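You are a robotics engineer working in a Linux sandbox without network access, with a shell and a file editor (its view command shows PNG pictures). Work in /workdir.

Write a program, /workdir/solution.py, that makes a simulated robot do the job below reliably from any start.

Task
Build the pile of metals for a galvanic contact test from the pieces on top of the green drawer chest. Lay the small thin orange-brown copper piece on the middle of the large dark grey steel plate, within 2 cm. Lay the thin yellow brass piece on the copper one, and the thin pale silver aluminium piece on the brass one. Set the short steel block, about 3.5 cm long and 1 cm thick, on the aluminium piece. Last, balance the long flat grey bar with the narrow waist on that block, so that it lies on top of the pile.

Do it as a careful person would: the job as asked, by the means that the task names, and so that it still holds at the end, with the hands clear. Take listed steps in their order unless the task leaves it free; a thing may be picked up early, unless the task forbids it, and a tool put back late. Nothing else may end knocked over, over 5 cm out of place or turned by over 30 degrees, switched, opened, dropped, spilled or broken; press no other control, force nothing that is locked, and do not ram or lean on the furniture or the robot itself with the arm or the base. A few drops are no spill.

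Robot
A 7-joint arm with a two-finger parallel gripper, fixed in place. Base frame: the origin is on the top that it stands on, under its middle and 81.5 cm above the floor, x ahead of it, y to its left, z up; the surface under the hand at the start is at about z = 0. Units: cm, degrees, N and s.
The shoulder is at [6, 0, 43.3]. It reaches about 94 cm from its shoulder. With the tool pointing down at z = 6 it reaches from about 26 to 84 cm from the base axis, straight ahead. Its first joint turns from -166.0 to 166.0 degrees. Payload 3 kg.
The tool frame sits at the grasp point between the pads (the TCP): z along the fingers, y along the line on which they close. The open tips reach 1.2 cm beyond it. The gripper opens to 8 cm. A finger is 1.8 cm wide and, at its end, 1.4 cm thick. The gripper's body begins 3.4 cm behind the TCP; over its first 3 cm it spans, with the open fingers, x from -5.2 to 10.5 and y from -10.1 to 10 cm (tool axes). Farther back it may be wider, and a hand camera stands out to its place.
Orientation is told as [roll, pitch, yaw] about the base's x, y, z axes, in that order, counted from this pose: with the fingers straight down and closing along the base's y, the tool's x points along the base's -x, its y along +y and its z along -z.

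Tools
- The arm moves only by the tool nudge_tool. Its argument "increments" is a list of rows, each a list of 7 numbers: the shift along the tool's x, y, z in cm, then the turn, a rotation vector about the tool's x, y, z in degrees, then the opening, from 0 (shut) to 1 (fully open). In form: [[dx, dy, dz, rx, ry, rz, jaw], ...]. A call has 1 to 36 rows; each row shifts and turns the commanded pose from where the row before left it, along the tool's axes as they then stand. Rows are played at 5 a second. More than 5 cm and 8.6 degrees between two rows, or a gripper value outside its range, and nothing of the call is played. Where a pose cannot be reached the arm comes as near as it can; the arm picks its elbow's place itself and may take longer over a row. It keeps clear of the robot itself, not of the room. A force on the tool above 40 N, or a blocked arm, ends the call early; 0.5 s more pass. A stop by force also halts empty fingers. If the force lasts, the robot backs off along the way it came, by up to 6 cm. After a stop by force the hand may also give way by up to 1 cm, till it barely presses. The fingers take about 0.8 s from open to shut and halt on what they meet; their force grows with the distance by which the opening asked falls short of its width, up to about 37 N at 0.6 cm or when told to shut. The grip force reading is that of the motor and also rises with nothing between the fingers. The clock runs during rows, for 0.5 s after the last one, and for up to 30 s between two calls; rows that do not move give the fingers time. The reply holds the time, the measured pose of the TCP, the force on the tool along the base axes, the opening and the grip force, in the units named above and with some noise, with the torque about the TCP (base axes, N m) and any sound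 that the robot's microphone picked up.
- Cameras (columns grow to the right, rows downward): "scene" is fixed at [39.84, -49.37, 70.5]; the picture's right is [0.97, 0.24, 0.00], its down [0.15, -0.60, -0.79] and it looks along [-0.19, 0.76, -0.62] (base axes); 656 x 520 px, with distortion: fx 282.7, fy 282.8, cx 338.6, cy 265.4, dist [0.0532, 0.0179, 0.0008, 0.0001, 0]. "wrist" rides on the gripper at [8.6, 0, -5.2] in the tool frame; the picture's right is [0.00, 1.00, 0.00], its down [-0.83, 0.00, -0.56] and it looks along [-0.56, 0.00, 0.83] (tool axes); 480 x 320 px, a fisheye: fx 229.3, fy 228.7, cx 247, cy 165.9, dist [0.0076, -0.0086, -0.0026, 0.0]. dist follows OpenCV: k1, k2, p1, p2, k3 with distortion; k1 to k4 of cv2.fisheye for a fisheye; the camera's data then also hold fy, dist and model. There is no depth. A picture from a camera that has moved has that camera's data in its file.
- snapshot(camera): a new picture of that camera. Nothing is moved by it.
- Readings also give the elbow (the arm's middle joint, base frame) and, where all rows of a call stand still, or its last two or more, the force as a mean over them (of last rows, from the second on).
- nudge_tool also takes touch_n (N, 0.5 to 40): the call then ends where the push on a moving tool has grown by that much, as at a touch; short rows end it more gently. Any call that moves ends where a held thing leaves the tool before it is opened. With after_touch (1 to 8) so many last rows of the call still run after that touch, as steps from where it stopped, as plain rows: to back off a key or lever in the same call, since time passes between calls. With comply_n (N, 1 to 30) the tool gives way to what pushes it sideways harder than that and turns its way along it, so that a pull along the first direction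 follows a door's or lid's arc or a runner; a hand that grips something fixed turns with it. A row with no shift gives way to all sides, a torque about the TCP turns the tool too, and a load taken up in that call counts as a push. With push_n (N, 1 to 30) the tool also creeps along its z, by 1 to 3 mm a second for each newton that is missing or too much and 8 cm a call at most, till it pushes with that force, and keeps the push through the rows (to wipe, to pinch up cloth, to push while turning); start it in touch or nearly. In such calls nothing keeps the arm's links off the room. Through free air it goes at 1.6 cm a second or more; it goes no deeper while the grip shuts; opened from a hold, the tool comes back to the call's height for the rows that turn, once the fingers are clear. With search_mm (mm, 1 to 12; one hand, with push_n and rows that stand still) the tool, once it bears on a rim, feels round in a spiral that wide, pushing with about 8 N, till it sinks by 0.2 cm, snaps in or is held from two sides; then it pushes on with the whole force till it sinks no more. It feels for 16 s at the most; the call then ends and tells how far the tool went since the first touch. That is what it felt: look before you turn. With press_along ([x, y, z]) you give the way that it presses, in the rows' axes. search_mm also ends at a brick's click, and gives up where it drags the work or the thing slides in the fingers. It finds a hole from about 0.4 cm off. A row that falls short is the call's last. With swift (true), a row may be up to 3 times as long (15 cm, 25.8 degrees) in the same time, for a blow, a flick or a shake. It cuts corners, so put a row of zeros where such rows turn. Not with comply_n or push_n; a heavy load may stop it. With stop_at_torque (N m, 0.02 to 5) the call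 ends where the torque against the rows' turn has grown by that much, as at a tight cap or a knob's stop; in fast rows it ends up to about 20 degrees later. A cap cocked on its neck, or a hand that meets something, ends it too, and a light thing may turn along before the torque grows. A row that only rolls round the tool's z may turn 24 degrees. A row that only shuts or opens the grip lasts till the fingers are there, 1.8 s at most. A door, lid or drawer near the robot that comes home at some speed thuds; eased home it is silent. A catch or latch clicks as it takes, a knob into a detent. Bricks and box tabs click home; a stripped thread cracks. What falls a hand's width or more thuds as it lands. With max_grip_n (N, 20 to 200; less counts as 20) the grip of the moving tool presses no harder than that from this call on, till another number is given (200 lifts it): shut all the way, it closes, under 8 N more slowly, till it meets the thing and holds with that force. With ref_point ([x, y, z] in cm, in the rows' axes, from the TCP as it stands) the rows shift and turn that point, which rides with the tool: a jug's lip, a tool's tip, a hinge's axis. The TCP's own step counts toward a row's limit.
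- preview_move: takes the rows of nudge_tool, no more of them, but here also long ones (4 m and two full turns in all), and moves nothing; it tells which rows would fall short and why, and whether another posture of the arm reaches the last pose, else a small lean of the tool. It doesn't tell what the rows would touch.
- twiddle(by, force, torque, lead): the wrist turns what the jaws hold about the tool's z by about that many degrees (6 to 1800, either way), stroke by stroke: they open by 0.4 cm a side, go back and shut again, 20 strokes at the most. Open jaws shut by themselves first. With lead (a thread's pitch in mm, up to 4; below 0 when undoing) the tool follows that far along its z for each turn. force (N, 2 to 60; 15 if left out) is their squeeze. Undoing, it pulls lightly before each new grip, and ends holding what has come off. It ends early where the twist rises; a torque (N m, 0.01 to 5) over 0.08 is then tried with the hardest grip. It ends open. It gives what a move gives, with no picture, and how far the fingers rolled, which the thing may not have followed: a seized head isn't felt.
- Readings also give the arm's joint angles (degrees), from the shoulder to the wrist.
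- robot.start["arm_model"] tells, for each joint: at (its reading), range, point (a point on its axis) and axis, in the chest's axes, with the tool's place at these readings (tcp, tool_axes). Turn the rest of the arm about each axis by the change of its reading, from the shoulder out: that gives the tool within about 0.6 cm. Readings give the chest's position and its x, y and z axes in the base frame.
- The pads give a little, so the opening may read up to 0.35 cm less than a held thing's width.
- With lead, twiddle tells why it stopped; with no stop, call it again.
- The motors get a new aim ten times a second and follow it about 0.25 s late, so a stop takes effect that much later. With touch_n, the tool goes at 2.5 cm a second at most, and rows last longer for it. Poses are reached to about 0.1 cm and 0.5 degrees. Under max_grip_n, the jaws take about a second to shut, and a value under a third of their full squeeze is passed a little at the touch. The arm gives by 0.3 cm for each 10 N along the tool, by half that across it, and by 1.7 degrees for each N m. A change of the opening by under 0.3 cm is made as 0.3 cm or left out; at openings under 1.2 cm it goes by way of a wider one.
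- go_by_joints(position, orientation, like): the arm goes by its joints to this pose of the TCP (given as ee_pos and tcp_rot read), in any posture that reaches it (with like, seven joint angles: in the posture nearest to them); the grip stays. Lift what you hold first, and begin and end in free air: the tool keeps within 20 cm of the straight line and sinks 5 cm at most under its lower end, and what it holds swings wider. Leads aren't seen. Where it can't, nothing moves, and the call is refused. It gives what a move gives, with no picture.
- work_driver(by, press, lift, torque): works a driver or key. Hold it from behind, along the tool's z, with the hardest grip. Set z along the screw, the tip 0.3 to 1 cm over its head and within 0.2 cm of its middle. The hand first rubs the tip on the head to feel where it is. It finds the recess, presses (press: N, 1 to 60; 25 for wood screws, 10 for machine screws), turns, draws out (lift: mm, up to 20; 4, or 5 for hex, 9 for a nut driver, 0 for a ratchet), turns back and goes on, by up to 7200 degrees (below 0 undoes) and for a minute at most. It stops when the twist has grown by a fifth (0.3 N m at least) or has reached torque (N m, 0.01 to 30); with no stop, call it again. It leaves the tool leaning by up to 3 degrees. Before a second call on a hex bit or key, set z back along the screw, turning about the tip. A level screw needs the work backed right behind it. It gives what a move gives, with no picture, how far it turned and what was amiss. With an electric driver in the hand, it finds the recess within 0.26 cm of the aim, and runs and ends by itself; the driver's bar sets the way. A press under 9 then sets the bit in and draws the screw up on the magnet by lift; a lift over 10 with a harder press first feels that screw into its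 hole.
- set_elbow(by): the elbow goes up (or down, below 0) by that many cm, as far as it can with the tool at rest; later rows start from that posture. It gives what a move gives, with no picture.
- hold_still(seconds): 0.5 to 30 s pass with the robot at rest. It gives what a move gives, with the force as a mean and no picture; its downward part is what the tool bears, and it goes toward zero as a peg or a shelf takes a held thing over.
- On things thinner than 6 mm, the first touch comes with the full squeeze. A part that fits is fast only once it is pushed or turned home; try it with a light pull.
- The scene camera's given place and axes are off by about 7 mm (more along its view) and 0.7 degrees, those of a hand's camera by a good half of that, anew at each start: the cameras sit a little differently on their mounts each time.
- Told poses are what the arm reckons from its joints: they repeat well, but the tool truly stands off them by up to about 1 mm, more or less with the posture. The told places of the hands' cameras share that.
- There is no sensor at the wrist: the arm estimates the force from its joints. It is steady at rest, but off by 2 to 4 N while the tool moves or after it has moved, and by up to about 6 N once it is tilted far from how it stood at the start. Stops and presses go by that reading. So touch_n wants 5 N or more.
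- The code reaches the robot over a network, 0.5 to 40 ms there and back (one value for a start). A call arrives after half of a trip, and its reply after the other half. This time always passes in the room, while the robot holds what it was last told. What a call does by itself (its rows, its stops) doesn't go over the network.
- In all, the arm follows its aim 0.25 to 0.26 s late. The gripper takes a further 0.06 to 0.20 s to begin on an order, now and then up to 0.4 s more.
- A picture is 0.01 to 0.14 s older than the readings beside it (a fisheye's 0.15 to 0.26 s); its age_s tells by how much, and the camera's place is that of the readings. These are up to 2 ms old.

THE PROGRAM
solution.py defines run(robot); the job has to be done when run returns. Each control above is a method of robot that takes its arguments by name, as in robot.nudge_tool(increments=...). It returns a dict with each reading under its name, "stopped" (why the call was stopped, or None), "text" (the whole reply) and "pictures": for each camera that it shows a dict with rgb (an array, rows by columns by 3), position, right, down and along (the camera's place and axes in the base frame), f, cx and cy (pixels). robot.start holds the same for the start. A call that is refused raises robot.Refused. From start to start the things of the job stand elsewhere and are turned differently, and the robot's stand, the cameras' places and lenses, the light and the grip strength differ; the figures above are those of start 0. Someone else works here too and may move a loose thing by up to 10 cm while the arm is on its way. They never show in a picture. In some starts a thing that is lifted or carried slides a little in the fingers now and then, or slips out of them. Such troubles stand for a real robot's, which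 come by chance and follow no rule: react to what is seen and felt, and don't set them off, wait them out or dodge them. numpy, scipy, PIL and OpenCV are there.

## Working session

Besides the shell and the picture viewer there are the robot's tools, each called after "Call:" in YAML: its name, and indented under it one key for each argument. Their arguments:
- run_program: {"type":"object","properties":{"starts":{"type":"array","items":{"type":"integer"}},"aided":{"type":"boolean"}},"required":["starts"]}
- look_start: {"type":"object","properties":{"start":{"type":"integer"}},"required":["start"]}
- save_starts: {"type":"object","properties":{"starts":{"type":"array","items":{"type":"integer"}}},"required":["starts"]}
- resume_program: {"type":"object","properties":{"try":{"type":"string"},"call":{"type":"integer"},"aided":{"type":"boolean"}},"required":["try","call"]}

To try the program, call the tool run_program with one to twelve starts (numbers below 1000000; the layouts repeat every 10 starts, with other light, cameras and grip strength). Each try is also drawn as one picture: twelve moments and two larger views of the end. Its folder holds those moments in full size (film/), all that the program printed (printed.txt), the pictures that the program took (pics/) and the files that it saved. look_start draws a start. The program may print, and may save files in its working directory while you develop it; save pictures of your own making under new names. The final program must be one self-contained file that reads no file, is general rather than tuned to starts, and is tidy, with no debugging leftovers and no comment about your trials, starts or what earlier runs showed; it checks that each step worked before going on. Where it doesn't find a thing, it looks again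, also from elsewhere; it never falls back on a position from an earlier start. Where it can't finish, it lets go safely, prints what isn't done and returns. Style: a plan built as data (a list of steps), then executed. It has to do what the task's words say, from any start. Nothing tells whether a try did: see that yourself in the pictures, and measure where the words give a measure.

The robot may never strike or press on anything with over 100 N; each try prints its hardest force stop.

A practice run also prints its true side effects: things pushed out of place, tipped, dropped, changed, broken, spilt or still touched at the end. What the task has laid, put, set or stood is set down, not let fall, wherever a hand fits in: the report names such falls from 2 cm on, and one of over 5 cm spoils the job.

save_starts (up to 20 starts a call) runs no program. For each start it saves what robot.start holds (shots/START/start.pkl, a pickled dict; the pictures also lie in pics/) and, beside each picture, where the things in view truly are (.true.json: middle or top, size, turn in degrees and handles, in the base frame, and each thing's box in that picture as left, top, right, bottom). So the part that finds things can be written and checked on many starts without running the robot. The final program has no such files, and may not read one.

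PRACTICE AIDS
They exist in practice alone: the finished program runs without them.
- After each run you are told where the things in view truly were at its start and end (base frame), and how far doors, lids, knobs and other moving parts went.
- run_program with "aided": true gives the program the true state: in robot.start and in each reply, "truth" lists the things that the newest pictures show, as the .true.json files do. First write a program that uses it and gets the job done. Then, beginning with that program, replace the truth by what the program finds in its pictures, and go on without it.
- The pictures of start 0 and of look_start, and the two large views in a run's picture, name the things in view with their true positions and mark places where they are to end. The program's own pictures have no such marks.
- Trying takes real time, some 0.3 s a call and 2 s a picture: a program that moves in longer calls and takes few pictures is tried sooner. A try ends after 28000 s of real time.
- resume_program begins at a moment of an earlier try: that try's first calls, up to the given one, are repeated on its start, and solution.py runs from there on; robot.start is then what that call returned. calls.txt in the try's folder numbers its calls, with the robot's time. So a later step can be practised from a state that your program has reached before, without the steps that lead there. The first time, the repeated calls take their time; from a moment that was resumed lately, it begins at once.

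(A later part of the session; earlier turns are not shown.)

```bash
cd /workdir; ls; ls dev; wc -l dev/p*.py; cat dev/build.sh; cat dev/ev2.sh
```

```text
__pycache__
dev
dev_v1
dev_v2
pics
runs
shots
solution.py
start0
view
__pycache__
a.py
build.sh
ev.sh
ev2.sh
fake.py
geo.py
hook.py
lab.py
lg.sh
m1.py
motion0.py
off.py
p1_model.py
p2_vision.py
p3_motion.py
p4_job.py
r0.txt
r1.txt
resume_hook.py
rnd.py
s1.py
s2.py
s3.py
s4.py
s5.py
stage.py
sw.py
t1.py
t2.py
t3.py
t4.py
t5.py
t6.py
v1.py
v2.py
v3.py
v4.py
v5.py
  291 dev/p1_model.py
  397 dev/p2_vision.py
  311 dev/p3_motion.py
  448 dev/p4_job.py
 1447 total
#!/bin/bash
# build.sh      -> final solution.py ;  build.sh dev -> with logging hook appended
cd /workdir/dev
cat p1_model.py p2_vision.py p3_motion.py p4_job.py > /workdir/solution.py
[ "$1" = dev ] && cat hook.py >> /workdir/solution.py
python -m py_compile /workdir/solution.py && wc -l /workdir/solution.py
#!/bin/bash
grep -E "PRINT|HOLD|FIT|SEARCH|leant|SET|STOCK" ../runs/$1/log.txt | grep -v -E "SEARCH steel p|STOCK (steel p|tape)" | sed -E 's/np\.(float64|complex128)//g; s/([0-9]\.[0-9]{2})[0-9]+/\1/g; s/height=[^,]*, //; s/ \| [^|]*\) 0\.[0-9]+ [0-9.]+s$//; s/(SET [^)]*\)).*/\1/; s/Hold\(|span=[^,]*, //g' | uniq | cut -c1-${2:-125}
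```

```bash
cd /workdir/dev; cat p1_model.py p2_vision.py
```

```text
"""Build the pile of metals for a galvanic contact test.

The program surveys the top of the drawer chest with the wrist camera, finds the pieces by
their outlines and then works through PLAN.  Each step is checked by touch, by the width of
the grip and by a picture, and is done again where the check fails.

Lengths are in cm and angles in degrees, in the robot's base frame unless said otherwise.
A pose of the hand is (x, y, z, yaw, tilt): yaw turns it about the vertical, and tilt leans
it about the line on which the fingers close, raising the wrist camera when above zero.
"""
import itertools
from collections import Counter
from contextlib import suppress
from dataclasses import dataclass, replace

import cv2
import numpy as np
from scipy.optimize import least_squares
from scipy.spatial.transform import Rotation


# ---------------------------------------------------------------- the things and the plan

@dataclass(frozen=True)
class Kind:
    """A flat thing; width is that at its middle, and ends = (length, width) of wider ends."""
    name: str
    length: float
    width: float
    thick: float
    colour: str = "grey"
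    ends: tuple = ()

    @property
    def end_width(self):
        return self.ends[1] if self.ends else self.width

    def sides(self):
        """The straight stretches of the outline, anticlockwise, each as (from, to) in x + iy."""
        a, b, d = self.length / 2, self.width / 2, self.end_width / 2
        if not self.ends:
            half = [(a - b * 1j, a + b * 1j), (a + b * 1j, -a + b * 1j)]
        else:
            c = a - self.ends[0]
            waist = c - 3 * (d - b)
            half = [(c - d * 1j, a - d * 1j), (a - d * 1j, a + d * 1j), (a + d * 1j, c + d * 1j),
                    (waist + b * 1j, -waist + b * 1j)]
        return half + [(-p, -q) for p, q in half]


@dataclass(frozen=True)
class Thing:
    """Where a thing lies: its middle as x + iy, its turn and the height of its underside there.

    A thing that leans on another has a slope: its rise per cm along x + i that along y.
    """
    kind: Kind
    place: complex
    yaw: float
    z: float = 0.0
    slope: complex = 0j

    @property
    def sag(self):
        """How far its lowest corner lies under z."""
        slope = self.slope * turn(-self.yaw)
        return (abs(slope.real) * self.kind.length + abs(slope.imag) * self.kind.end_width) / 2

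    @property
    def top(self):
        return self.z + self.kind.thick + self.sag

    def face(self, points):
        """Places and heights on the upper face, for points given as along + i across."""
        flat = points * turn(self.yaw)
        rise = (flat * np.conj(self.slope)).real
        return self.place + flat - rise * self.slope / 2, self.z + self.kind.thick + rise

    def box(self):
        """(middle, half sizes, yaw) of the upright box that holds the thing."""
        kind = self.kind
        return ((self.place.real, self.place.imag, self.z + kind.thick / 2),
                (kind.length / 2, kind.end_width / 2, kind.thick / 2 + self.sag), self.yaw)

    def beside(self, places):
        """How far places lie beside the thing, seen from above."""
        return box_distance(spots(places, self.z), self.box())

    def touches(self, other):
        """Whether its outline comes close to another thing, seen from above."""
        rim = np.linspace(*np.transpose(self.kind.sides()), 8)
        return other.beside(self.face(rim)[0]).min() < 0.6


@dataclass(frozen=True)
class Step:
    """Put piece on the middle of onto, no farther from that middle than within."""
    piece: Kind
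    onto: Kind
    within: float


PLATE = Kind("steel plate", 14.0, 10.0, 0.8)
COPPER = Kind("copper piece", 5.0, 2.5, 0.3, colour="orange")
BRASS = Kind("brass piece", 5.0, 2.5, 0.3, colour="yellow")
ALUMINIUM = Kind("aluminium piece", 5.0, 2.5, 0.3)
BLOCK = Kind("steel block", 3.5, 1.4, 1.0)
BAR = Kind("flat bar", 15.0, 1.25, 0.4, ends=(2.8, 2.2))
TAPE = Kind("tape measure", 7.2, 3.4, 6.7, colour="blue")

PLAN = [
    Step(COPPER, onto=PLATE, within=1.2),
    Step(BRASS, onto=COPPER, within=0.6),
    Step(ALUMINIUM, onto=BRASS, within=0.6),
    Step(BLOCK, onto=ALUMINIUM, within=0.6),
    Step(BAR, onto=BLOCK, within=0.7),
]


class Setback(Exception):
    """Something did not go as planned; the step may be tried again."""


# ---------------------------------------------------------------- geometry

DOWN = np.diag([-1.0, 1.0, -1.0])               # the tool's axes with the fingers straight down
SHOULDER = np.array([6.0, 0.0, 43.3])
UPPER_ARM, FOREARM, FOREARM_BEND = 32.7, 39.3, np.radians(12.1)
WRIST_BACK, WRIST_ASIDE = 20.7, 8.8             # from the TCP to the wrist's middle
ARM_BALLS = [(0, 0), (0, 7.6), (11, 7.3), (19, 3.5), (27, 0), (38, 0)]      # (up the forearm, left)
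ARM_RADII = np.array([5.5, 5.2, 3.8, 5.2, 6.5, 11.0])
STAND = ((-2.7, 4.35, 8.3), (17.3, 17.05, 1.7), 0.0)     # the slab that carries the arm
ROBOT_FOOT = ((1.5, 0.0, 17.0), (11.5, 9.0, 7.0), 0.0)
PEDESTAL_RADIUS = 11.5
COLUMN_RADIUS = 8.0
TIP_LENGTH, TIP_HALF_WIDTH = 1.25, 0.9           # the fingertips, from the TCP
FULL_OPENING = 8.0
WALL_MARGIN = 2.3                               # the wall's rail and posts stand out from it
LENS = np.array([8.6, 0.0, -5.2])               # the wrist camera, in the tool's frame
LENS_AXES = np.array([[0, 1, 0], [-0.83, 0, -0.56], [-0.56, 0, 0.83]])


def turn(angle):
    """The unit complex number for an angle."""
    return np.exp(1j * np.radians(angle))


def heading(angle):
    return np.array([np.cos(np.radians(angle)), np.sin(np.radians(angle))])


def bearing(place):
    """The direction of a place, x + iy, from the shoulder."""
    return np.degrees(np.angle(place - SHOULDER[0]))


def wrap(angle, period=360.0):
    return (angle + period / 2) % period - period / 2


def spots(flat, z):
    """Points in space from places given as x + iy and heights."""
    return np.stack(np.broadcast_arrays(flat.real, flat.imag, z), axis=-1)


def tool_axes(poses):
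    return Rotation.from_euler("ZY", np.asarray(poses)[..., 3:5], degrees=True).as_matrix() @ DOWN


def tip_drop(tilt):
    """How far the lowest corner of the fingertips lies under the TCP."""
    return TIP_LENGTH * np.cos(np.radians(tilt)) + TIP_HALF_WIDTH * abs(np.sin(np.radians(tilt)))


def tip_lag(tilt):
    """How far behind the TCP, seen from above, the fingertips come lowest."""
    return TIP_LENGTH * turn(tilt).imag - np.sign(tilt) * 0.5 * turn(tilt).real


def box_distance(points, box, rounding=0.0):
    """Signed distance of points from an upright box."""
    middle, half, yaw = box
    flat = (points[..., 0] - middle[0] + 1j * (points[..., 1] - middle[1])) * turn(-yaw)
    outside = [abs(along) - size + rounding
               for along, size in zip((flat.real, flat.imag, points[..., 2] - middle[2]), half)]
    deepest = np.maximum(np.maximum(outside[0], outside[1]), outside[2])
    return np.sqrt(sum(np.maximum(o, 0) ** 2 for o in outside)) + np.minimum(deepest, 0) - rounding


def box_balls(low, high, radius):
    """Balls (x, y, z, radius) that line a box from inside."""
    axes = [np.linspace(a + radius, b - radius, 1 + int(np.ceil((b - a) / (2 * radius) - 1.001)))
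            for a, b in zip(low, high)]
    return np.array([(*p, radius) for p in itertools.product(*axes)
                     if any(c in (axis[0], axis[-1]) for c, axis in zip(p, axes))])


def thing_balls(box, radius, inflate=False):
    """Balls that line an upright box; inflate thickens a box that is too thin for them."""
    middle, half, yaw = box
    half = np.maximum(half, radius * inflate)
    balls = box_balls(-half, half, radius)
    flat = (balls[:, 0] + 1j * balls[:, 1]) * turn(yaw)
    return np.c_[spots(flat, balls[:, 2]) + middle, balls[:, 3]]


FINGER = np.vstack([box_balls((-0.9, 0.0, -0.8), (0.9, 1.45, TIP_LENGTH), 0.35),
                    box_balls((-1.05, 0.6, -3.4), (1.05, 2.65, -0.8), 0.55)])
HAND = np.vstack([
    box_balls((-2.1, -10.2, -6.0), (2.1, 10.2, -3.4), 0.8),
    box_balls((-2.9, -10.3, -11.0), (2.9, 10.3, -6.0), 1.3),
    box_balls((-5.2, -1.5, -7.9), (-2.5, 1.5, -4.4), 0.6),
    [(x, 0, -9.1 + 0.42 * (x - 3), 0.6) for x in (3, 4, 5, 6, 7)],
    [(9.1, y, -6.3, 1.7) for y in (-0.5, 0.5)],
    [(x, -6.8, -13.0, 2.4) for x in (-1, 1)],
    [(0, 0, -13.5, 4.4), (0, 0, -17.5, 4.6), (0, 0, -21.5, 5.0), (0, 0, -25.5, 5.0)]])
BASE_BALLS = np.vstack([thing_balls(STAND, 1.7), thing_balls(ROBOT_FOOT, 4.0)])


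def carried_along(thing, before, after):
    """Where a thing lies once what carries it has gone from before to after."""
    change = wrap(after.yaw - before.yaw, 180)
    return replace(thing, place=after.place + (thing.place - before.place) * turn(change),
                   yaw=thing.yaw + change, slope=thing.slope * turn(change))


def finger_balls(opening):
    """The balls of both fingers, in the tool's frame."""
    left = FINGER + (0, opening / 2, 0, 0)
    return np.vstack([left, left * (1, -1, 1, 1)])


def placed(balls, poses):
    """Middles of balls given in the tool's frame, for each pose: poses x balls x 3."""
    poses = np.atleast_2d(poses)
    return poses[:, None, :3] + balls[:, :3] @ tool_axes(poses).transpose(0, 2, 1)


def plain_roll(poses):
    """The reading of the last joint where the wrist lies straight towards the shoulder."""
    axes = tool_axes(poses)
    outward = ((poses[:, :3] - WRIST_BACK * axes[:, :, 2] - SHOULDER) * (1, 1, 0))[:, None] @ axes
    roughly = bearing(poses[:, 0] + 1j * poses[:, 1]) - poses[:, 3]
    return roughly + wrap(np.degrees(np.arctan2(outward[:, 0, 1], -outward[:, 0, 0])) - roughly)


def arm_shape(poses, swivel):
    """The arm for each pose, with its wrist swung round the tool's axis by swivel.

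    Returns the middles of balls along it, whose radii are ARM_RADII, and how much room the
    joints have left, scaled to compare with cm.
    """
    axes, roll = tool_axes(poses), plain_roll(poses) + swivel
    along = axes[:, :, 2]
    out = turn(roll).imag[:, None] * axes[:, :, 1] - turn(roll).real[:, None] * axes[:, :, 0]
    left = np.cross(out, along)
    wrist = poses[:, :3] - WRIST_BACK * along - WRIST_ASIDE * out
    reach = np.linalg.norm(wrist - SHOULDER, axis=1)
    ahead, below = (((wrist - SHOULDER) * axis).sum(1) for axis in (out, along))
    cosine = (reach ** 2 + FOREARM ** 2 - UPPER_ARM ** 2) / (2 * reach * FOREARM)
    cosine = np.cos(np.arccos(np.clip(cosine, -1, 1)) + FOREARM_BEND) * reach / np.hypot(ahead, below)
    hinge = np.arctan2(ahead, below) - np.arccos(np.clip(cosine, -1, 1))
    forearm = np.sin(hinge)[:, None] * out + np.cos(hinge)[:, None] * along
    middles = np.stack([wrist - back * forearm + aside * left for back, aside in ARM_BALLS], axis=1)
    return middles, np.min([3 * (reach - 21.6), 71.5 - reach, 50 * (0.99 - cosine),
                            (np.degrees(hinge) + 34) / 2, (roll + 200) / 5, (110 - roll) / 5], axis=0)


@dataclass(frozen=True)
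class Top:
    """The top of the chest, in axes turned by yaw: it ends at far and spans right to left.

    wall is the place, across the top, of the wall behind its left or its right edge.
    """
    yaw: float
    far: float
    right: float
    left: float
    wall: float = np.inf

    def local(self, points):
        return (points[..., 0] + 1j * points[..., 1]) * turn(-self.yaw)

    def inside(self, points):
        """How far points lie inside the top's edges."""
        flat = self.local(points)
        return np.min([self.far - flat.real, self.left - flat.imag, flat.imag - self.right], axis=0)

    def before_wall(self, points):
        """How far points lie before the wall."""
        return np.sign(self.wall) * (self.wall - self.local(points).imag)


# ---------------------------------------------------------------- seeing

CERTAIN = 0.5           # the score from which an outline counts as found in the survey,
LIKELY = 0.36           # and that from which it does so in a close look


class View:
    """A picture with its camera.  Balls given as blocked mark what hides the top in it."""

    def __init__(self, camera, blocked, mount=None):
        self.camera, self.blocked = camera, blocked
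        self.log = np.log(camera["rgb"].astype(np.float32) + 10)
        self.remount(mount)

    def placing(self, mount):
        """The camera's place and axes, corrected by mount: a shift and a turn in its own axes."""
        axes = np.array([self.camera[name] for name in ("right", "down", "along")]).T
        return (self.camera["position"] + axes @ mount[:3],
                axes @ Rotation.from_rotvec(mount[3:], degrees=True).as_matrix())

    def remount(self, mount):
        """Adopt a correction of the camera's mount; None while it is not known."""
        self.position, self.axes = self.placing(np.zeros(6) if mount is None else mount)
        height, width = self.log.shape[:2]
        free = np.zeros((height, width), np.uint8)
        if self.camera["model"] == "fisheye":
            cv2.circle(free, (width // 2, height // 2), int(0.485 * width), 1, -1)
        else:
            free[:] = 1
        slack = 0.7 if mount is None else 0.15
        ranges = np.linalg.norm(self.blocked[:, :3] - self.position, axis=1)
        for ball, distance, pixel in zip(self.blocked, ranges, self.project(self.blocked[:, :3])):
            if distance > 4 and pixel[0] > -999:
                radius = 1.25 * self.camera["f"] * (ball[3] + slack) / distance
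                cv2.circle(free, tuple(pixel.astype(int).tolist()), int(radius), 0, -1)
        self.free = free

    def project(self, points, mount=None):
        """The pixels of points; far outside the picture for points beside or behind the lens."""
        camera, k = self.camera, self.camera["dist"]
        position, axes = (self.position, self.axes) if mount is None else self.placing(mount)
        x, y, z = np.moveaxis((points - position) @ axes, -1, 0)
        aside = np.hypot(x, y) + 1e-9
        angle = np.arctan2(aside, z)
        if camera["model"] == "fisheye":
            scale = angle * np.polyval([*k[3::-1], 1], angle ** 2) / aside
            u, v = x * scale, y * scale
        else:
            x, y = x / np.maximum(z, 0.1), y / np.maximum(z, 0.1)
            square = x * x + y * y
            scale = np.polyval([k[4], k[1], k[0], 1], square)
            u = x * scale + 2 * k[2] * x * y + k[3] * (square + 2 * x * x)
            v = y * scale + 2 * k[3] * x * y + k[2] * (square + 2 * y * y)
        pixels = np.stack([camera["f"] * u + camera["cx"], camera["fy"] * v + camera["cy"]], -1)
        pixels[angle > 1.2] = -9999
        return pixels

    def sample(self, points, image=None):
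        """The picture's values at a grid of points, and which of these points it shows."""
        pixels = self.project(points).astype(np.float32)
        values = cv2.remap(self.log if image is None else image, pixels, None, cv2.INTER_LINEAR,
                           borderMode=cv2.BORDER_REPLICATE)
        return values, cv2.remap(self.free, pixels, None, cv2.INTER_NEAREST) > 0
< truncated lines 357-405 >
    middle = (top.far + 5) / 2 + 1j * (top.left + top.right) / 2
    return level_grid(middle * turn(top.yaw), (top.far - 5) / 2 + 4,
                      (top.left - top.right) / 2 + 4, cell, top.yaw)


def outline(kind, spacing):
    """Points along a kind's outline, their outward normals, and the side that each is on."""
    points, normals, sides = [], [], []
    for side, (start, end) in enumerate(kind.sides()):
        count = int(np.clip(abs(end - start) / spacing, 4, 24))
        points.append(start + (end - start) * (np.arange(count) + 1) / (count + 1))
        normals += [(end - start) / abs(end - start) / 1j] * count
        sides += [side] * count
    return np.concatenate(points), np.array(normals), np.array(sides)


def colour_of(thing, views):
    """Whether the thing looks orange, yellow or grey; None where no view shows it."""
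    tints = [tint for tint in (view.tint(thing) for view in views) if tint is not None]
    if not tints:
        return None
    red, green, blue = np.array(tints).T
    if np.median(red - blue) < 0.3:
        return "grey"
    return "orange" if np.median((red - green) / np.maximum(red - blue, 0.1)) > 0.34 else "yellow"


class Outline:
    """Measures how well a kind's outline matches the edges that some views show near a guess."""
    CELL = 0.06

    def __init__(self, guess, views, reach):
        kind = guess.kind
        self.guess, self.level = guess, guess.z + kind.thick
        self.points, self.normals, sides = outline(kind, 0.2)
        self.by_side = np.eye(sides.max() + 1, dtype=np.float32)[sides]
        reach += 1 + kind.thick + guess.sag
        self.grid = level_grid(guess.place, kind.length / 2 + reach,
                               kind.end_width / 2 + reach + kind.length / 8, self.CELL, guess.yaw)
        self.layers = []
        for view in views:
            clear, seen = view.edges(self.grid, self.level)
            edges = np.dstack([clear.real, clear.imag, seen])
            lens, height = complex(*view.position[:2]), view.position[2] - self.level
            outside = (((lens - guess.place) * turn(-guess.yaw) - self.points) / self.normals).real
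            foot_shows = outside * kind.thick / (height + kind.thick) > 0.3
            for depth, weights in ((0.0, np.ones(len(sides))), (kind.thick, 0.5 * foot_shows)):
                if weights.any() and seen.any():
                    self.layers.append((edges, lens, height, depth, weights.astype(np.float32)))

    def changed(self, along, across, twist, rise=0.0, slope_along=0.0, slope_across=0.0):
        """The guess with some changes along its own axes, which may be columns of numbers."""
        guess, axes = self.guess, turn(self.guess.yaw)
        return Thing(guess.kind, guess.place + (along + 1j * across) * axes, guess.yaw + twist,
                     guess.z + rise, guess.slope + (slope_along + 1j * slope_across) * axes)

    def scores(self, trials):
        """The match, from 0 to 1, for each row of changes to the guess."""
        things = self.changed(*trials.T[..., None])
        places, heights = things.face(self.points)
        to_cells = turn(-self.guess.yaw) / self.CELL
        cells = ((places - self.guess.place) * to_cells).astype(np.complex64)
        rises = (heights - self.level).astype(np.float32)
        doubled = ((self.normals * turn(things.yaw)) ** 2).astype(np.complex64)
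        middle = complex(self.grid.shape[1] // 2, self.grid.shape[0] // 2)
        match, weight = np.zeros((2, *cells.shape), np.float32)
        for edges, lens, height, depth, weights in self.layers:
            lens = complex((lens - self.guess.place) * to_cells)
            at = middle + lens + (cells - lens) / (1 - (rises - depth) / float(height))
            real, imaginary, seen = cv2.split(cv2.remap(edges, np.dstack([at.real, at.imag]), None,
                                                        cv2.INTER_LINEAR))
            match += (real * doubled.real + imaginary * doubled.imag) * weights
            weight += seen * weights
        match, weight, counts = match @ self.by_side, weight @ self.by_side, self.by_side.sum(0)
        shown = np.minimum(weight / counts, 1)
        sides = np.maximum(match / (weight + 1e-3), 0) + 0.02
        return ((np.sqrt(sides) * shown).sum(1) / np.maximum(shown.sum(1), 0.7 * len(counts))) ** 2


def fit(guess, views, reach=(0.6, 0.6), twist=6.0):
    """The best match within reach (along, across) and twist of a guess: (thing, score)."""
    matcher = Outline(guess, views, max(reach))
    best, spans = np.zeros(3), np.array([*reach, twist])
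    cells = np.array([0.14, 0.14, min(4.0, 24 / guess.kind.length)])
    for _ in range(3):
        trials = best + np.array(list(itertools.product(*map(steps, spans, cells))))
        scores = np.concatenate([matcher.scores(trials[first:first + 4000])
                                 for first in range(0, len(trials), 4000)])
        best, spans, cells = trials[scores.argmax()], cells, cells / 3
    return matcher.changed(*best), float(scores.max())


def fit_leaning(guess, views):
    """The best match near a guess for a thing at any height and slope: (thing, score)."""
    matcher = Outline(guess, views, 2.5)
    random = np.random.default_rng(0)
    slopes = np.array([0.15, 0.15 if guess.kind.width > 2 else 0.05])
    trials = random.normal(0, (0.4, 0.4, 4.0, 0.5, *slopes), (3000, 6))
    for _ in range(10):
        steepness = np.square(trials[:, 4:] / slopes).sum(1)
        best = trials[np.argsort(0.002 * steepness - matcher.scores(trials))[:100]]
        others = random.multivariate_normal(best.mean(0), 2 * np.cov(best.T), 1200)
        trials = np.vstack([best, others])
    return matcher.changed(*best[0]), float(matcher.scores(best[:1])[0])


def proposals(kind, views, grid, z, allowed, count):
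    """The places on a grid where a kind's outline fits best, lying at height z."""
    cell = abs(grid[0, 1] - grid[0, 0])
    grid_yaw = np.degrees(np.angle(grid[0, 1] - grid[0, 0]))
    maps = [view.edges(grid, z + kind.thick) for view in views]
    clear = sum(edges for edges, _ in maps) / (sum(seen for _, seen in maps) + 0.5)
    clear = cv2.GaussianBlur(np.dstack([clear.real, clear.imag]).astype(np.float32), (0, 0),
                             0.1 / cell)
    points, normals, sides = outline(kind, 0.3)
    pad = int(np.ceil(abs(points).max() / cell)) + 1
    real, imaginary = (np.pad(clear[..., part], pad) for part in (0, 1))
    rows, columns = grid.shape
    best, best_yaw = np.zeros(grid.shape, np.float32), np.zeros(grid.shape)
    for yaw in np.arange(0, 180, min(7.5, 45 / kind.length)):
        cells = points * turn(yaw) / cell + pad * (1 + 1j)
        score = 0
        for side in range(sides.max() + 1):
            doubled = (normals[sides == side][0] * turn(yaw + grid_yaw)) ** 2
            facing = real * float(doubled.real) + imaginary * float(doubled.imag)
            stretch = [facing[round(c.imag):, round(c.real):][:rows, :columns]
                       for c in cells[sides == side]]
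            score = score + np.sqrt(np.maximum(sum(stretch) / len(stretch), 0))
        best_yaw[score > best] = yaw + grid_yaw
        best = np.maximum(best, score)
    best *= allowed
    found = []
    while len(found) < count and best.max() > 0:
        at = np.unravel_index(best.argmax(), best.shape)
        found.append(Thing(kind, grid[at], best_yaw[at], z))
        best[abs(grid - grid[at]) < 1.5] = 0
    return found


def level_guesses(kind, views, top, supports):
    """Where a kind of thing may lie flat: on the top, and then on each of the supports."""
    def uncovered(grid, z):
        return np.all([other.beside(grid) > 0 for other in supports if other.top > z + 0.1], axis=0)

    grid = top_grid(top, 0.15)
    allowed = (top.inside(spots(grid, 0.0)) > -1) & uncovered(grid, 0.0)
    yield from proposals(kind, views, grid, 0.0, allowed, 6)
    for support in supports:
        grid = grid_round(support, kind.length / 2 + 1)
        allowed = (support.beside(grid) < 0.3) & uncovered(grid, support.top)
        yield from proposals(kind, views, grid, support.top, allowed, 2)


def search(kind, views, top, supports, hints=()):
    """The few best matches of the right colour, as (thing, score), the best first."""
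    matches = []
    for guess in itertools.chain(hints, level_guesses(kind, views, top, supports)):
        thing, score = fit(guess, views)
        if colour_of(thing, views) == kind.colour:
            matches.append((thing, score))
            if score > CERTAIN + 0.1 and guess in hints:
                break
    level = sorted(matches, key=lambda match: -match[1])[:4]
    leaning = [fit_leaning(thing, views) for thing, _ in level
               if any(thing.touches(support) for support in supports)]
    clearly_better = [(thing, score) for thing, score in leaning
                      if score > level[0][1] + 0.11 and thing.z > max(thing.sag - 0.2, 0.15)]
    return sorted(clearly_better, key=lambda match: -match[1])[:1] + level


def find_top(views, towards):
    """The dark, plain, level rectangle that reaches out from the robot, roughly towards an angle."""
    grid = level_grid(0j, 110, 110, 0.5)
    votes = np.zeros(grid.shape, np.float32)
    for view in views:
        smooth = cv2.GaussianBlur(view.log, (0, 0), 1.2)
        grey = smooth.mean(-1)
        grain = cv2.blur(abs(grey - cv2.GaussianBlur(grey, (0, 0), 3)), (7, 7))
        looks = np.dstack([grey, grain, smooth[..., 1] - smooth[..., 0]])
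        values, seen = view.sample(spots(grid, 0.0), looks)
        grey, grain, green = np.moveaxis(values, -1, 0)
        near = seen & (abs(grid) < 70) & ((grid * turn(-towards)).real > 10)
        if near.sum() < 100:
            continue
        plain = grain < max(0.022, 2.5 * np.percentile(grain[near], 10))
        sample = near & plain & (grey <= np.percentile(grey[near & plain], 50))
        neutral = abs(green - np.median(green[sample])) < 0.09
        dark = grey < np.median(grey[sample]) + 0.42
        votes += seen * np.where(plain & neutral & dark, 1, -1)
    votes = np.clip(votes, -1, 1)

    def best_at(yaw):
        strip = level_grid(55 * turn(yaw), 45, 60, 0.5, yaw) / 0.5 + 220 * (1 + 1j)
        sums = cv2.remap(votes, strip.real.astype(np.float32), strip.imag.astype(np.float32),
                         cv2.INTER_LINEAR).cumsum(1)
        left, right = sums[120:].cumsum(0), sums[119::-1].cumsum(0)
        far = (left.max(0) + right.max(0)).argmax()
        return (left[:, far].max() + right[:, far].max(),
                Top(yaw, 10.25 + far / 2, -0.75 - right[:, far].argmax() / 2,
                    0.25 + left[:, far].argmax() / 2))

    yaw = max(np.arange(towards - 75, towards + 76, 2.5), key=lambda angle: best_at(angle)[0])
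    return max((best_at(yaw + change) for change in np.arange(-2.5, 2.6, 0.25)),
               key=lambda result: result[0])[1]


def find_wall(views, top):
    """The top with its wall: the upright plane behind a long edge on which the views agree."""
    along, heights = np.arange(15, top.far, 0.2), np.arange(3.0, 20.0, 2.0)[:, None]

    def agreement(across, change):
        line = (along.mean() + 1j * across + (along - along.mean()) * turn(change)) * turn(top.yaw)
        joints = []
        for view in views:
            values, seen = view.sample(spots(line, heights))
            grey = values.mean(-1)
            fine = cv2.blur(grey, (3, 1)) - cv2.blur(grey, (15, 1))
            joints.append(np.clip(fine, -0.15, 0.15) * seen)
        power = np.square(joints).sum()
        return (np.square(sum(joints)).sum() - power) / (power + 1)

    behind = np.arange(-1, 14, 0.3)
    across = max([*top.left + behind, *top.right - behind], key=lambda a: agreement(a, 0))
    across, change = max(itertools.product(across + np.arange(-0.9, 1, 0.15), np.arange(-3, 3.1, 0.5)),
                         key=lambda plane: agreement(*plane))
    if agreement(across, change) < 0.4:
        return None
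    shift = along.mean() * np.radians(change)
    return Top(top.yaw + change, top.far, top.right - shift, top.left - shift, across - shift)


def find_mount(views, top):
    """The correction of the wrist camera's mount that makes the views agree, or None.

    The small bright pieces serve as landmarks.
    """
    grid = top_grid(top, 0.2)
    on_top = top.inside(spots(grid, 0.0)) > -3
    marks, sightings = [], []
    for view in views:
        for guess in proposals(COPPER, [view], grid, 0.0, on_top, 4):
            thing, score = fit(guess, [view], reach=(0.3, 0.3), twist=5)
            if score > 0.55:
                marks += [thing] * all(abs(mark.place - thing.place) > 3 for mark in marks)
                number = np.argmin([abs(mark.place - thing.place) for mark in marks])
                sightings.append((number, view, view.project(spots(thing.place, [thing.top]))[0]))
    if len(sightings) < len(marks) + 5:
        return None

    def misses(unknowns):
        mount, shifts = unknowns[:6], unknowns[6::2] + 1j * unknowns[7::2]
        pixels = [view.project(spots(marks[n].place + shifts[n], [marks[n].top]), mount)[0] - seen
                  for n, view, seen in sightings]
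        return np.concatenate([*pixels, 0.6 * mount, 0.01 * unknowns[6:]])

    return least_squares(misses, np.zeros(6 + 2 * len(marks)), loss="soft_l1", f_scale=0.4).x[:6]


def find_tape(views, top):
    """The tape measure, by the blue disc on each of its upright faces; or None."""
    grid = top_grid(top, 0.5)
    blues = []
    for view in views:
        smooth = cv2.GaussianBlur(view.log, (0, 0), 1.0)
        blue = smooth[..., 2] - smooth[..., 0]
        blues.append(np.clip((blue - np.median(blue[view.free > 0]) - 0.2) / 0.2, 0, 1))
    votes = sum(cv2.blur(np.multiply(*view.sample(spots(grid, TAPE.thick / 2), blue)), (9, 9)) ** 0.5
                for view, blue in zip(views, blues))
    votes = np.nan_to_num(votes) * (top.inside(spots(grid, 0.0)) > 0)
    ring = turn(np.arange(0, 360, 22.5))
    disc = np.concatenate([2.3 * ring, 3.2 * ring[ring.imag < 0.8]])
    wanted = np.where(abs(disc) < 2.7, 1.0, -1.0)
    middle, yaw, score = grid.ravel()[votes.argmax()], 0.0, 0.0
    for reach, cell, twist, angle_cell in ((3.0, 0.5, 90, 10), (0.6, 0.15, 10, 2.5)):
        middles, yaws = (a.ravel() for a in np.meshgrid(
            level_grid(middle, reach, reach, cell), yaw + steps(twist, angle_cell)))
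        scores = np.zeros(len(yaws))
        for view, blue in zip(views, blues):
            side = np.sign(((complex(*view.position[:2]) - middles) * turn(-yaws)).imag)
            flat = middles[:, None] + (disc.real + 1.6j * side[:, None]) * turn(yaws)[:, None]
            scores += np.multiply(*view.sample(spots(flat, 3.3 + disc.imag), blue)) @ wanted / len(ring)
        middle, yaw, score = middles[scores.argmax()], yaws[scores.argmax()], scores.max()
    return Thing(TAPE, middle, yaw) if score > 0.6 else None
```

```bash
cd /workdir/dev; sed -n 62,116p p2_vision.py; cat p3_motion.py
```

```text
        pixels = self.project(points).astype(np.float32)
        values = cv2.remap(self.log if image is None else image, pixels, None, cv2.INTER_LINEAR,
                           borderMode=cv2.BORDER_REPLICATE)
        return values, cv2.remap(self.free, pixels, None, cv2.INTER_NEAREST) > 0

    def edges(self, grid, z):
        """The edges seen on a level grid, and where it is seen.

        Each edge is a complex number: its size tells how clear the edge is, from 0 to 1, and
        its angle is twice that of the edge's normal, so that dark on light equals light on dark.
        """
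        cell = abs(grid[0, 1] - grid[0, 0])
        values, seen = self.sample(spots(grid, z))
        if seen.mean() < 0.02:
            return np.zeros(grid.shape, np.complex64), np.zeros(grid.shape, bool)
        pixel = np.linalg.norm(spots(grid[seen][::17], z) - self.position, axis=1).mean()
        blur = max(1.0, 1.1 * pixel / self.camera["f"] / cell)
        values = cv2.GaussianBlur(values, (0, 0), blur)
        slope = cv2.Sobel(values, -1, 1, 0) + 1j * cv2.Sobel(values, -1, 0, 1)
        slope *= (grid[0, 1] - grid[0, 0]) / cell
        power = (abs(slope) ** 2).mean(-1).astype(np.float32)
        near = np.ones((2 * round(1.5 * blur) + 1,) * 2, np.uint8)
        clear = (slope ** 2).mean(-1) / (cv2.dilate(power, near) + 8 * np.median(power[seen]))
        seen = cv2.erode(seen.astype(np.uint8), near) > 0
        return (clear * seen).astype(np.complex64), seen

    def tint(self, thing):
        """The thing's colour against what lies around it: log red, green, blue; or None."""
        square = level_grid(0j, 1, 1, 0.25)
        face = 0.4 * (square.real * thing.kind.length + 1j * square.imag * thing.kind.width)
        own, own_seen = self.sample(spots(*thing.face(face)))
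        around, around_seen = self.sample(spots(thing.place + 6 * square, 0.0))
        if own_seen.mean() < 0.3 or around_seen.mean() < 0.2:
            return None
        return np.median(own[own_seen], axis=0) - np.median(around[around_seen], axis=0)


def steps(reach, cell):
    """Numbers from -reach to reach, a cell apart."""
    return np.arange(-round(reach / cell), round(reach / cell) + 1) * cell


def level_grid(middle, half_length, half_width, cell, yaw=0.0):
    """A grid of places, as x + iy, round a middle."""
    return middle + (steps(half_length, cell) + 1j * steps(half_width, cell)[:, None]) * turn(yaw)


def grid_round(thing, reach):
    return level_grid(thing.place, thing.kind.length / 2 + reach, thing.kind.end_width / 2 + reach,
                      0.15, thing.yaw)


def top_grid(top, cell):
    middle = (top.far + 5) / 2 + 1j * (top.left + top.right) / 2
    return level_grid(middle * turn(top.yaw), (top.far - 5) / 2 + 4,


# ---------------------------------------------------------------- finding a way

POSE_SCALE = np.array([1, 1, 1, 0.2, 0.3])      # makes turns comparable with shifts
UP = np.array([0.0, 0.0, 1.0, 0.0, 0.0])
SWIVELS = np.arange(0, 51, 10)                  # by which the forearm may be swung off the wall
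SWIVEL_DRIFT = 10                               # how far it may swing by itself in a short move
NO_LOAD = np.zeros((0, 4))


def distance(poses, other):
    return np.linalg.norm((poses - other) * POSE_SCALE, axis=-1)


def at_height(pose, z):
    return pose + (z - pose[2]) * UP


def hand_pose(place, z, yaw, tilt=0.0):
    """A pose at x + iy, with the yaw counted the way round that the wrist can turn."""
    easiest = bearing(place) + 45
    return np.array([place.real, place.imag, z, easiest + wrap(yaw - easiest), tilt])


@dataclass(frozen=True)
class Hold:
    """How the hand stands to a piece.

    It is turned by angle against the piece and leans by tilt.  The piece's middle lies at offset
    (ahead + i left) from the TCP, its underside lies lower by height, and it measures span
    between the fingers.  An awkward hold is only good for bringing the piece out into the open.
    """
    angle: float
    tilt: float
    offset: complex
    height: float
    span: float
    opening: float
    awkward: bool

    @property
    def manner(self):
        return self.angle % 180, self.tilt

    def pose(self, piece):
        yaw = piece.yaw + self.angle
        pads = (np.array([0.5j, -0.5j]) * self.span - self.offset) * turn(self.angle)
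        places, heights = piece.face(pads)
        floor = max(heights.min() - piece.kind.thick, piece.z - piece.sag, 0.0)
        return hand_pose(places.mean(), floor + self.height, yaw, self.tilt)

    def piece(self, kind, pose):
        place = complex(*pose[:2]) + self.offset * turn(pose[3])
        return Thing(kind, place, pose[3] - self.angle, pose[2] - self.height)

    def load(self, kind):
        """The balls of the held piece, in the tool's frame."""
        pose = np.array([0, 0, 0, 0, self.tilt])
        balls = thing_balls(self.piece(kind, pose).box(), 0.3, inflate=True)
        return np.c_[balls[:, :3] @ tool_axes(pose), balls[:, 3]]


def holds_for(kind):
    """All the ways to take a kind of piece, as (cost, hold), the plainest first.

    The last ones have no span: the shut fingertips press on the piece, to slide it.
    """
    holds, tilts = [], (0, 8, -8, 16, -16, 30, 40, 48)
    for angle, skew, tilt, shift, play in itertools.product(
            (0, 180, 90, 270), (0, 15, -15, 25, -25, 35, -35, 42, -42), tilts,
            (0, 1, -1, 2, -2), (1.0, 0.5)):
        lengthwise, by_its_end = angle % 180 != 0, abs(shift) == 2
        span, run = (kind.length, kind.width) if lengthwise else (
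            kind.end_width if by_its_end else kind.width, kind.length)
        span = span * turn(skew).real + min(run, 5.0) * abs(turn(skew).imag)
        if span + 2 * play <= FULL_OPENING and not (by_its_end and skew):
            along = shift * (0.21 * run if by_its_end else min(run / 4, 1.2))
            awkward = bool(skew) or abs(tilt) > 25 or by_its_end
            hold = Hold(angle + skew, tilt, along * turn(-skew) - tip_lag(tilt), tip_drop(tilt),
                        span, span + 2 * play, awkward)
            holds.append((4 * lengthwise + 0.5 * abs(skew) + 0.7 * abs(tilt) + 5 * abs(shift)
                          + 8 * (1 - play) + 30 * awkward, hold))
    for angle, tilt, shift in itertools.product(range(0, 360, 15), tilts, (0, 1, -1)):
        offset = shift * min(kind.length / 4, 2.0) * turn(-angle) - tip_lag(tilt)
        hold = Hold(angle, tilt, offset, tip_drop(tilt) + kind.thick, 0.0, 0.0, True)
        holds.append((100 + 0.3 * abs(tilt) + 5 * abs(shift), hold))
    return sorted(holds, key=lambda option: option[0])


class Room:
    """What the hand, with its opening and its load, has to keep clear of."""

    def __init__(self, top, things, opening, load=NO_LOAD):
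        self.top, self.things = top, things
        self.balls = np.vstack([load, finger_balls(opening), HAND])
        self.boxes = [(STAND, 0.55), (ROBOT_FOOT, 1.5)] + [
            (thing.box(), 0.8 if thing.kind == TAPE else 0.2) for thing in things]

    def forearm_gaps(self, poses, swivels):
        """The room to spare between the arm and the wall: poses x swivels."""
        drifted = np.add.outer(swivels, (-SWIVEL_DRIFT, SWIVEL_DRIFT)).ravel()
        middles, _ = arm_shape(poses.repeat(len(drifted), 0), np.tile(drifted, len(poses)))
        gaps = self.top.before_wall(middles) - ARM_RADII - WALL_MARGIN
        return gaps.reshape(len(poses), len(swivels), -1).min(2)

    def gaps(self, poses):
        """For each pose, the room to spare from each obstacle and limit; below 0 is too little."""
        poses, swivels = np.atleast_2d(poses), np.sign(self.top.wall) * SWIVELS
        off_wall = np.minimum(self.forearm_gaps(poses, swivels), 1.0)
        arm, joint_room = arm_shape(poses, swivels[off_wall.argmax(1)])
        points = np.concatenate([placed(self.balls, poses), arm[:, :3]], axis=1)
        radii = np.concatenate([self.balls[:, 3], ARM_RADII[:3]])
        places, heights = points[..., 0] + 1j * points[..., 1], points[..., 2]
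        gaps = [box_distance(points, box) - margin for box, margin in self.boxes] + [
            self.top.before_wall(points) - WALL_MARGIN, abs(places - SHOULDER[0]) - COLUMN_RADIUS,
            np.maximum(abs(places) - PEDESTAL_RADIUS, heights - STAND[0][2])]
        over_top = (heights - radii)[:, len(self.balls) - len(HAND):].min(1) - 0.6
        return np.column_stack([(gap - radii).min(1) for gap in gaps]
                               + [over_top, off_wall.max(1), joint_room])

    def gap(self, *poses):
        """The least room to spare on straight ways through some poses."""
        return min(self.gaps(np.linspace(start, end, int(distance(start, end) / 0.5) + 1, False)).min()
                   for start, end in zip(poses, poses[1:] + poses[-1:]))

    def route(self, start, goal, headroom):
        """Poses that lead from start to goal, no more than headroom above the higher of them."""
        ends, top = np.array([start, goal]), self.top
        low = [10, top.right + 5, *(ends.min(0)[2:] - (0, 60, 0))]
        high = [top.far - 5, top.left - 5, *(ends.max(0)[2:] + (headroom, 60, 0))]
        for spare, widening in ((0.6, 0.15), (0.0, 0.0)):
            corridor = Corridor(self, ends, spare, widening)
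            random = np.random.default_rng(0)
            trees, aim = [[[start]], [[goal]]], goal
            for _ in range(250):
                paths = []
                for tree in trees:
                    path = min(tree, key=lambda branch: distance(branch[-1], aim))
                    aim = corridor.advance(path[-1], aim)
                    paths.append(path + [aim])
                    tree += [paths[-1]] * bool(distance(path[-1], aim) > 0)
                if distance(paths[0][-1], paths[1][-1]) == 0:
                    path = paths[0] + paths[1][-2::-1]
                    return corridor.shortened(path if path[0] is start else path[::-1])
                trees.reverse()
                aim = random.uniform(low, high)
                aim[:2] = spots(complex(*aim[:2]) * turn(top.yaw), 0.0)[:2]
                aim += (trees[0][0][0] - aim) * random.choice([0, 0.5, 0.8])
        raise Setback("there is no free way for the hand")

    def way_in(self, pose):
        """The roomiest way down to a pose: from above, aslant or nearly level; (gap, poses)."""
        ways = [(pose + (*(back * heading(pose[3])), rise, 0, 0), pose + 0.45 * UP, pose)
                for back, rise in ((0, 3.0), (3.0, 3.0), (4.0, 1.2), (5.0, 0.5))]
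        return max(((self.gap(*way), way) for way in ways), key=lambda option: min(option[0], 0.2))

    def lookouts(self, thing, near):
        """Free poses from which the wrist camera shows a thing well, the best and nearest first."""
        heights = thing.top + thing.kind.length / 4 + np.array([6.0, 10.0])
        poses = np.array([hand_pose(thing.place - (ahead + 1j * aside) * turn(near[3] + change), z,
                                    near[3] + change)
                          for change in (0, 20, -20, 45, -45, 90, -90, 135, -135, 180)
                          for ahead in (-3, 0, 4, 9) for aside in (0, 5, -5, 8, -8) for z in heights])
        poses = poses[self.gaps(poses).min(1) > 0.5]
        points = spots(*thing.face(outline(thing.kind, 5.0)[0]))
        tall = np.vstack([BASE_BALLS] + [thing_balls(other.box(), 1.7) for other in self.things
                                         if other.kind == TAPE])
        costs = []
        for pose in poses:
            in_tool = (points - pose[:3]) @ tool_axes(pose)
            right, down, along = ((in_tool - LENS) @ LENS_AXES.T).T
            shown = ((abs(right) < 1.1 * along) & (abs(down) < 0.7 * along)
                     & in_sight(LENS, in_tool, self.balls)
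                     & in_sight(pose[:3] + tool_axes(pose) @ LENS, points, tall))
            costs.append(distance(pose, at_height(near, heights[0])) + 80 * (1 - shown.mean()))
        return poses[np.argsort(costs)]


class Corridor:
    """The free part of a room between two ends, which may themselves be tight.

    The gaps have to widen with the distance from the ends, till there is so much to spare.
    """

    def __init__(self, room, ends, spare, widening):
        self.room, self.ends, self.spare, self.widening = room, ends, spare, widening
        self.end_gaps = room.gaps(ends) - 0.08

    def advance(self, start, end):
        """How far the hand gets on the straight way from start to end."""
        poses = np.linspace(start, end, int(distance(start, end) / 0.5) + 2)
        for first in range(1, len(poses), 16):
            some = poses[first:first + 16]
            least = self.end_gaps + self.widening * distance(some[:, None], self.ends)[..., None]
            too_near = (self.room.gaps(some) < np.minimum(least.min(1), self.spare)).any(1)
            if too_near.any():
                return poses[max(first + too_near.argmax() - 2, 0)]
        return end

    def shortened(self, path):
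        """The turning points of a path with its corners cut, without its start."""
        ahead = [pose for start, end in zip(path, path[1:])
                 for pose in np.linspace(start, end, int(distance(start, end) / 5) + 2)[1:]]
        route = path[:1]
        while ahead:
            last = next((n for n in range(len(ahead) - 1, 0, -1)
                         if self.advance(route[-1], ahead[n]) is ahead[n]), 0)
            route.append(ahead[last])
            ahead = ahead[last + 1:]
        return route[1:]


def in_sight(lens, points, balls):
    """Which points no ball hides from a lens."""
    balls = balls[np.linalg.norm(balls[:, :3] - lens, axis=1) > 4]
    rays, middles = points - lens, balls[:, :3] - lens
    share = np.clip(rays @ middles.T / (rays ** 2).sum(1, keepdims=True), 0, 1)
    misses = np.linalg.norm(share[..., None] * rays[:, None] - middles, axis=-1)
    return (misses > 1.25 * balls[:, 3] + 0.3).all(1)


# ---------------------------------------------------------------- moving

class Arm:
    """Moves the hand along straight lines between poses."""

    def __init__(self, robot):
        self.robot, self.reading = robot, robot.start
        self.opening = FULL_OPENING

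    @property
    def attitude(self):
        return Rotation.from_euler("xyz", self.reading["tcp_rot"], degrees=True)

    @property
    def pose(self):
        x, y, z = self.reading["ee_pos"]
        return hand_pose(x + 1j * y, z, *self.attitude.as_euler("ZYX", degrees=True)[:2])

    @property
    def width(self):
        return self.reading["width"]

    @property
    def swivel(self):
        return self.reading["joint angles"][6] - plain_roll(self.pose[None])[0]

    def rows(self, goal, pace):
        """The rows that lead to a goal, none of them longer than pace."""
        change = goal - self.pose
        longest = max(np.linalg.norm(change[:3]), np.linalg.norm(change[3:]) / min(3 * pace + 1, 7.5) * pace)
        poses = np.linspace(self.pose, goal, int(longest / pace) + 2)
        axes = tool_axes(poses)
        axes[0] = self.attitude.as_matrix() @ DOWN
        shifts = np.einsum("nij,ni->nj", axes[:-1], np.diff(poses[:, :3], axis=0))
        turns = Rotation.from_matrix(axes[:-1].transpose(0, 2, 1) @ axes[1:]).as_rotvec(degrees=True)
        return np.c_[shifts, turns, np.full(len(shifts), self.opening / FULL_OPENING)].tolist()

    def play(self, rows, **limits):
        """Play rows; returns why they were stopped, if they were."""
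        for first in range(0, len(rows), 36):
            self.reading = self.robot.nudge_tool(increments=rows[first:first + 36], **limits)
            if self.reading["stopped"]:
                break
        return self.reading["stopped"]

    def move(self, goal, pace):
        stopped = self.play(self.rows(goal, pace))
        if stopped:
            raise Setback(stopped)
        if distance(self.pose, goal) > 0.7:
            raise Setback("the arm did not get to where it was sent")

    def touch_down(self, expected, lowest):
        """Sink gently till the hand touches, no lower than lowest; tells whether it touched.

        A touch well above the expected height is tried again, as the force reading is noisy.
        """
        touched = False
        for _ in range(3):
            before = self.pose
            touched = bool(self.play(self.rows(before + (lowest - before[2]) * UP, 0.1), touch_n=6))
            if not touched or self.pose[2] < expected + 0.15 or before[2] - self.pose[2] < 0.05:
                break
        return touched

    def set_opening(self, opening):
        self.opening = opening
        self.play([[0, 0, 0, 0, 0, 0, opening / FULL_OPENING]] * 2)

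    def by_joints(self, position, orientation, joints):
        self.reading = self.robot.go_by_joints(position=list(map(float, position)),
                                               orientation=list(map(float, orientation)),
                                               like=list(map(float, joints)))
        if self.reading["stopped"]:
            raise Setback(self.reading["stopped"])

    def straighten(self, pose):
        """Go to an upright pose in free air, with the elbow straight above the arm."""
        towards = bearing(complex(*pose[:2]))
        self.by_joints(pose[:3], (0, 0, wrap(pose[3])), (towards, 16, 0, 131, 0, 35, towards - pose[3]))

    def swing(self, angle):
        """Swing the forearm round the tool's axis, by up to an angle, with the tool at rest."""
        self.by_joints(self.reading["ee_pos"], self.reading["tcp_rot"],
                       np.add(self.reading["joint angles"], (0, 0, 0, 0, -angle, 0, angle)))

    def picture(self):
        self.reading = self.robot.hold_still(seconds=0.5)
        return self.robot.snapshot(camera="wrist")["pictures"]["wrist"]
```

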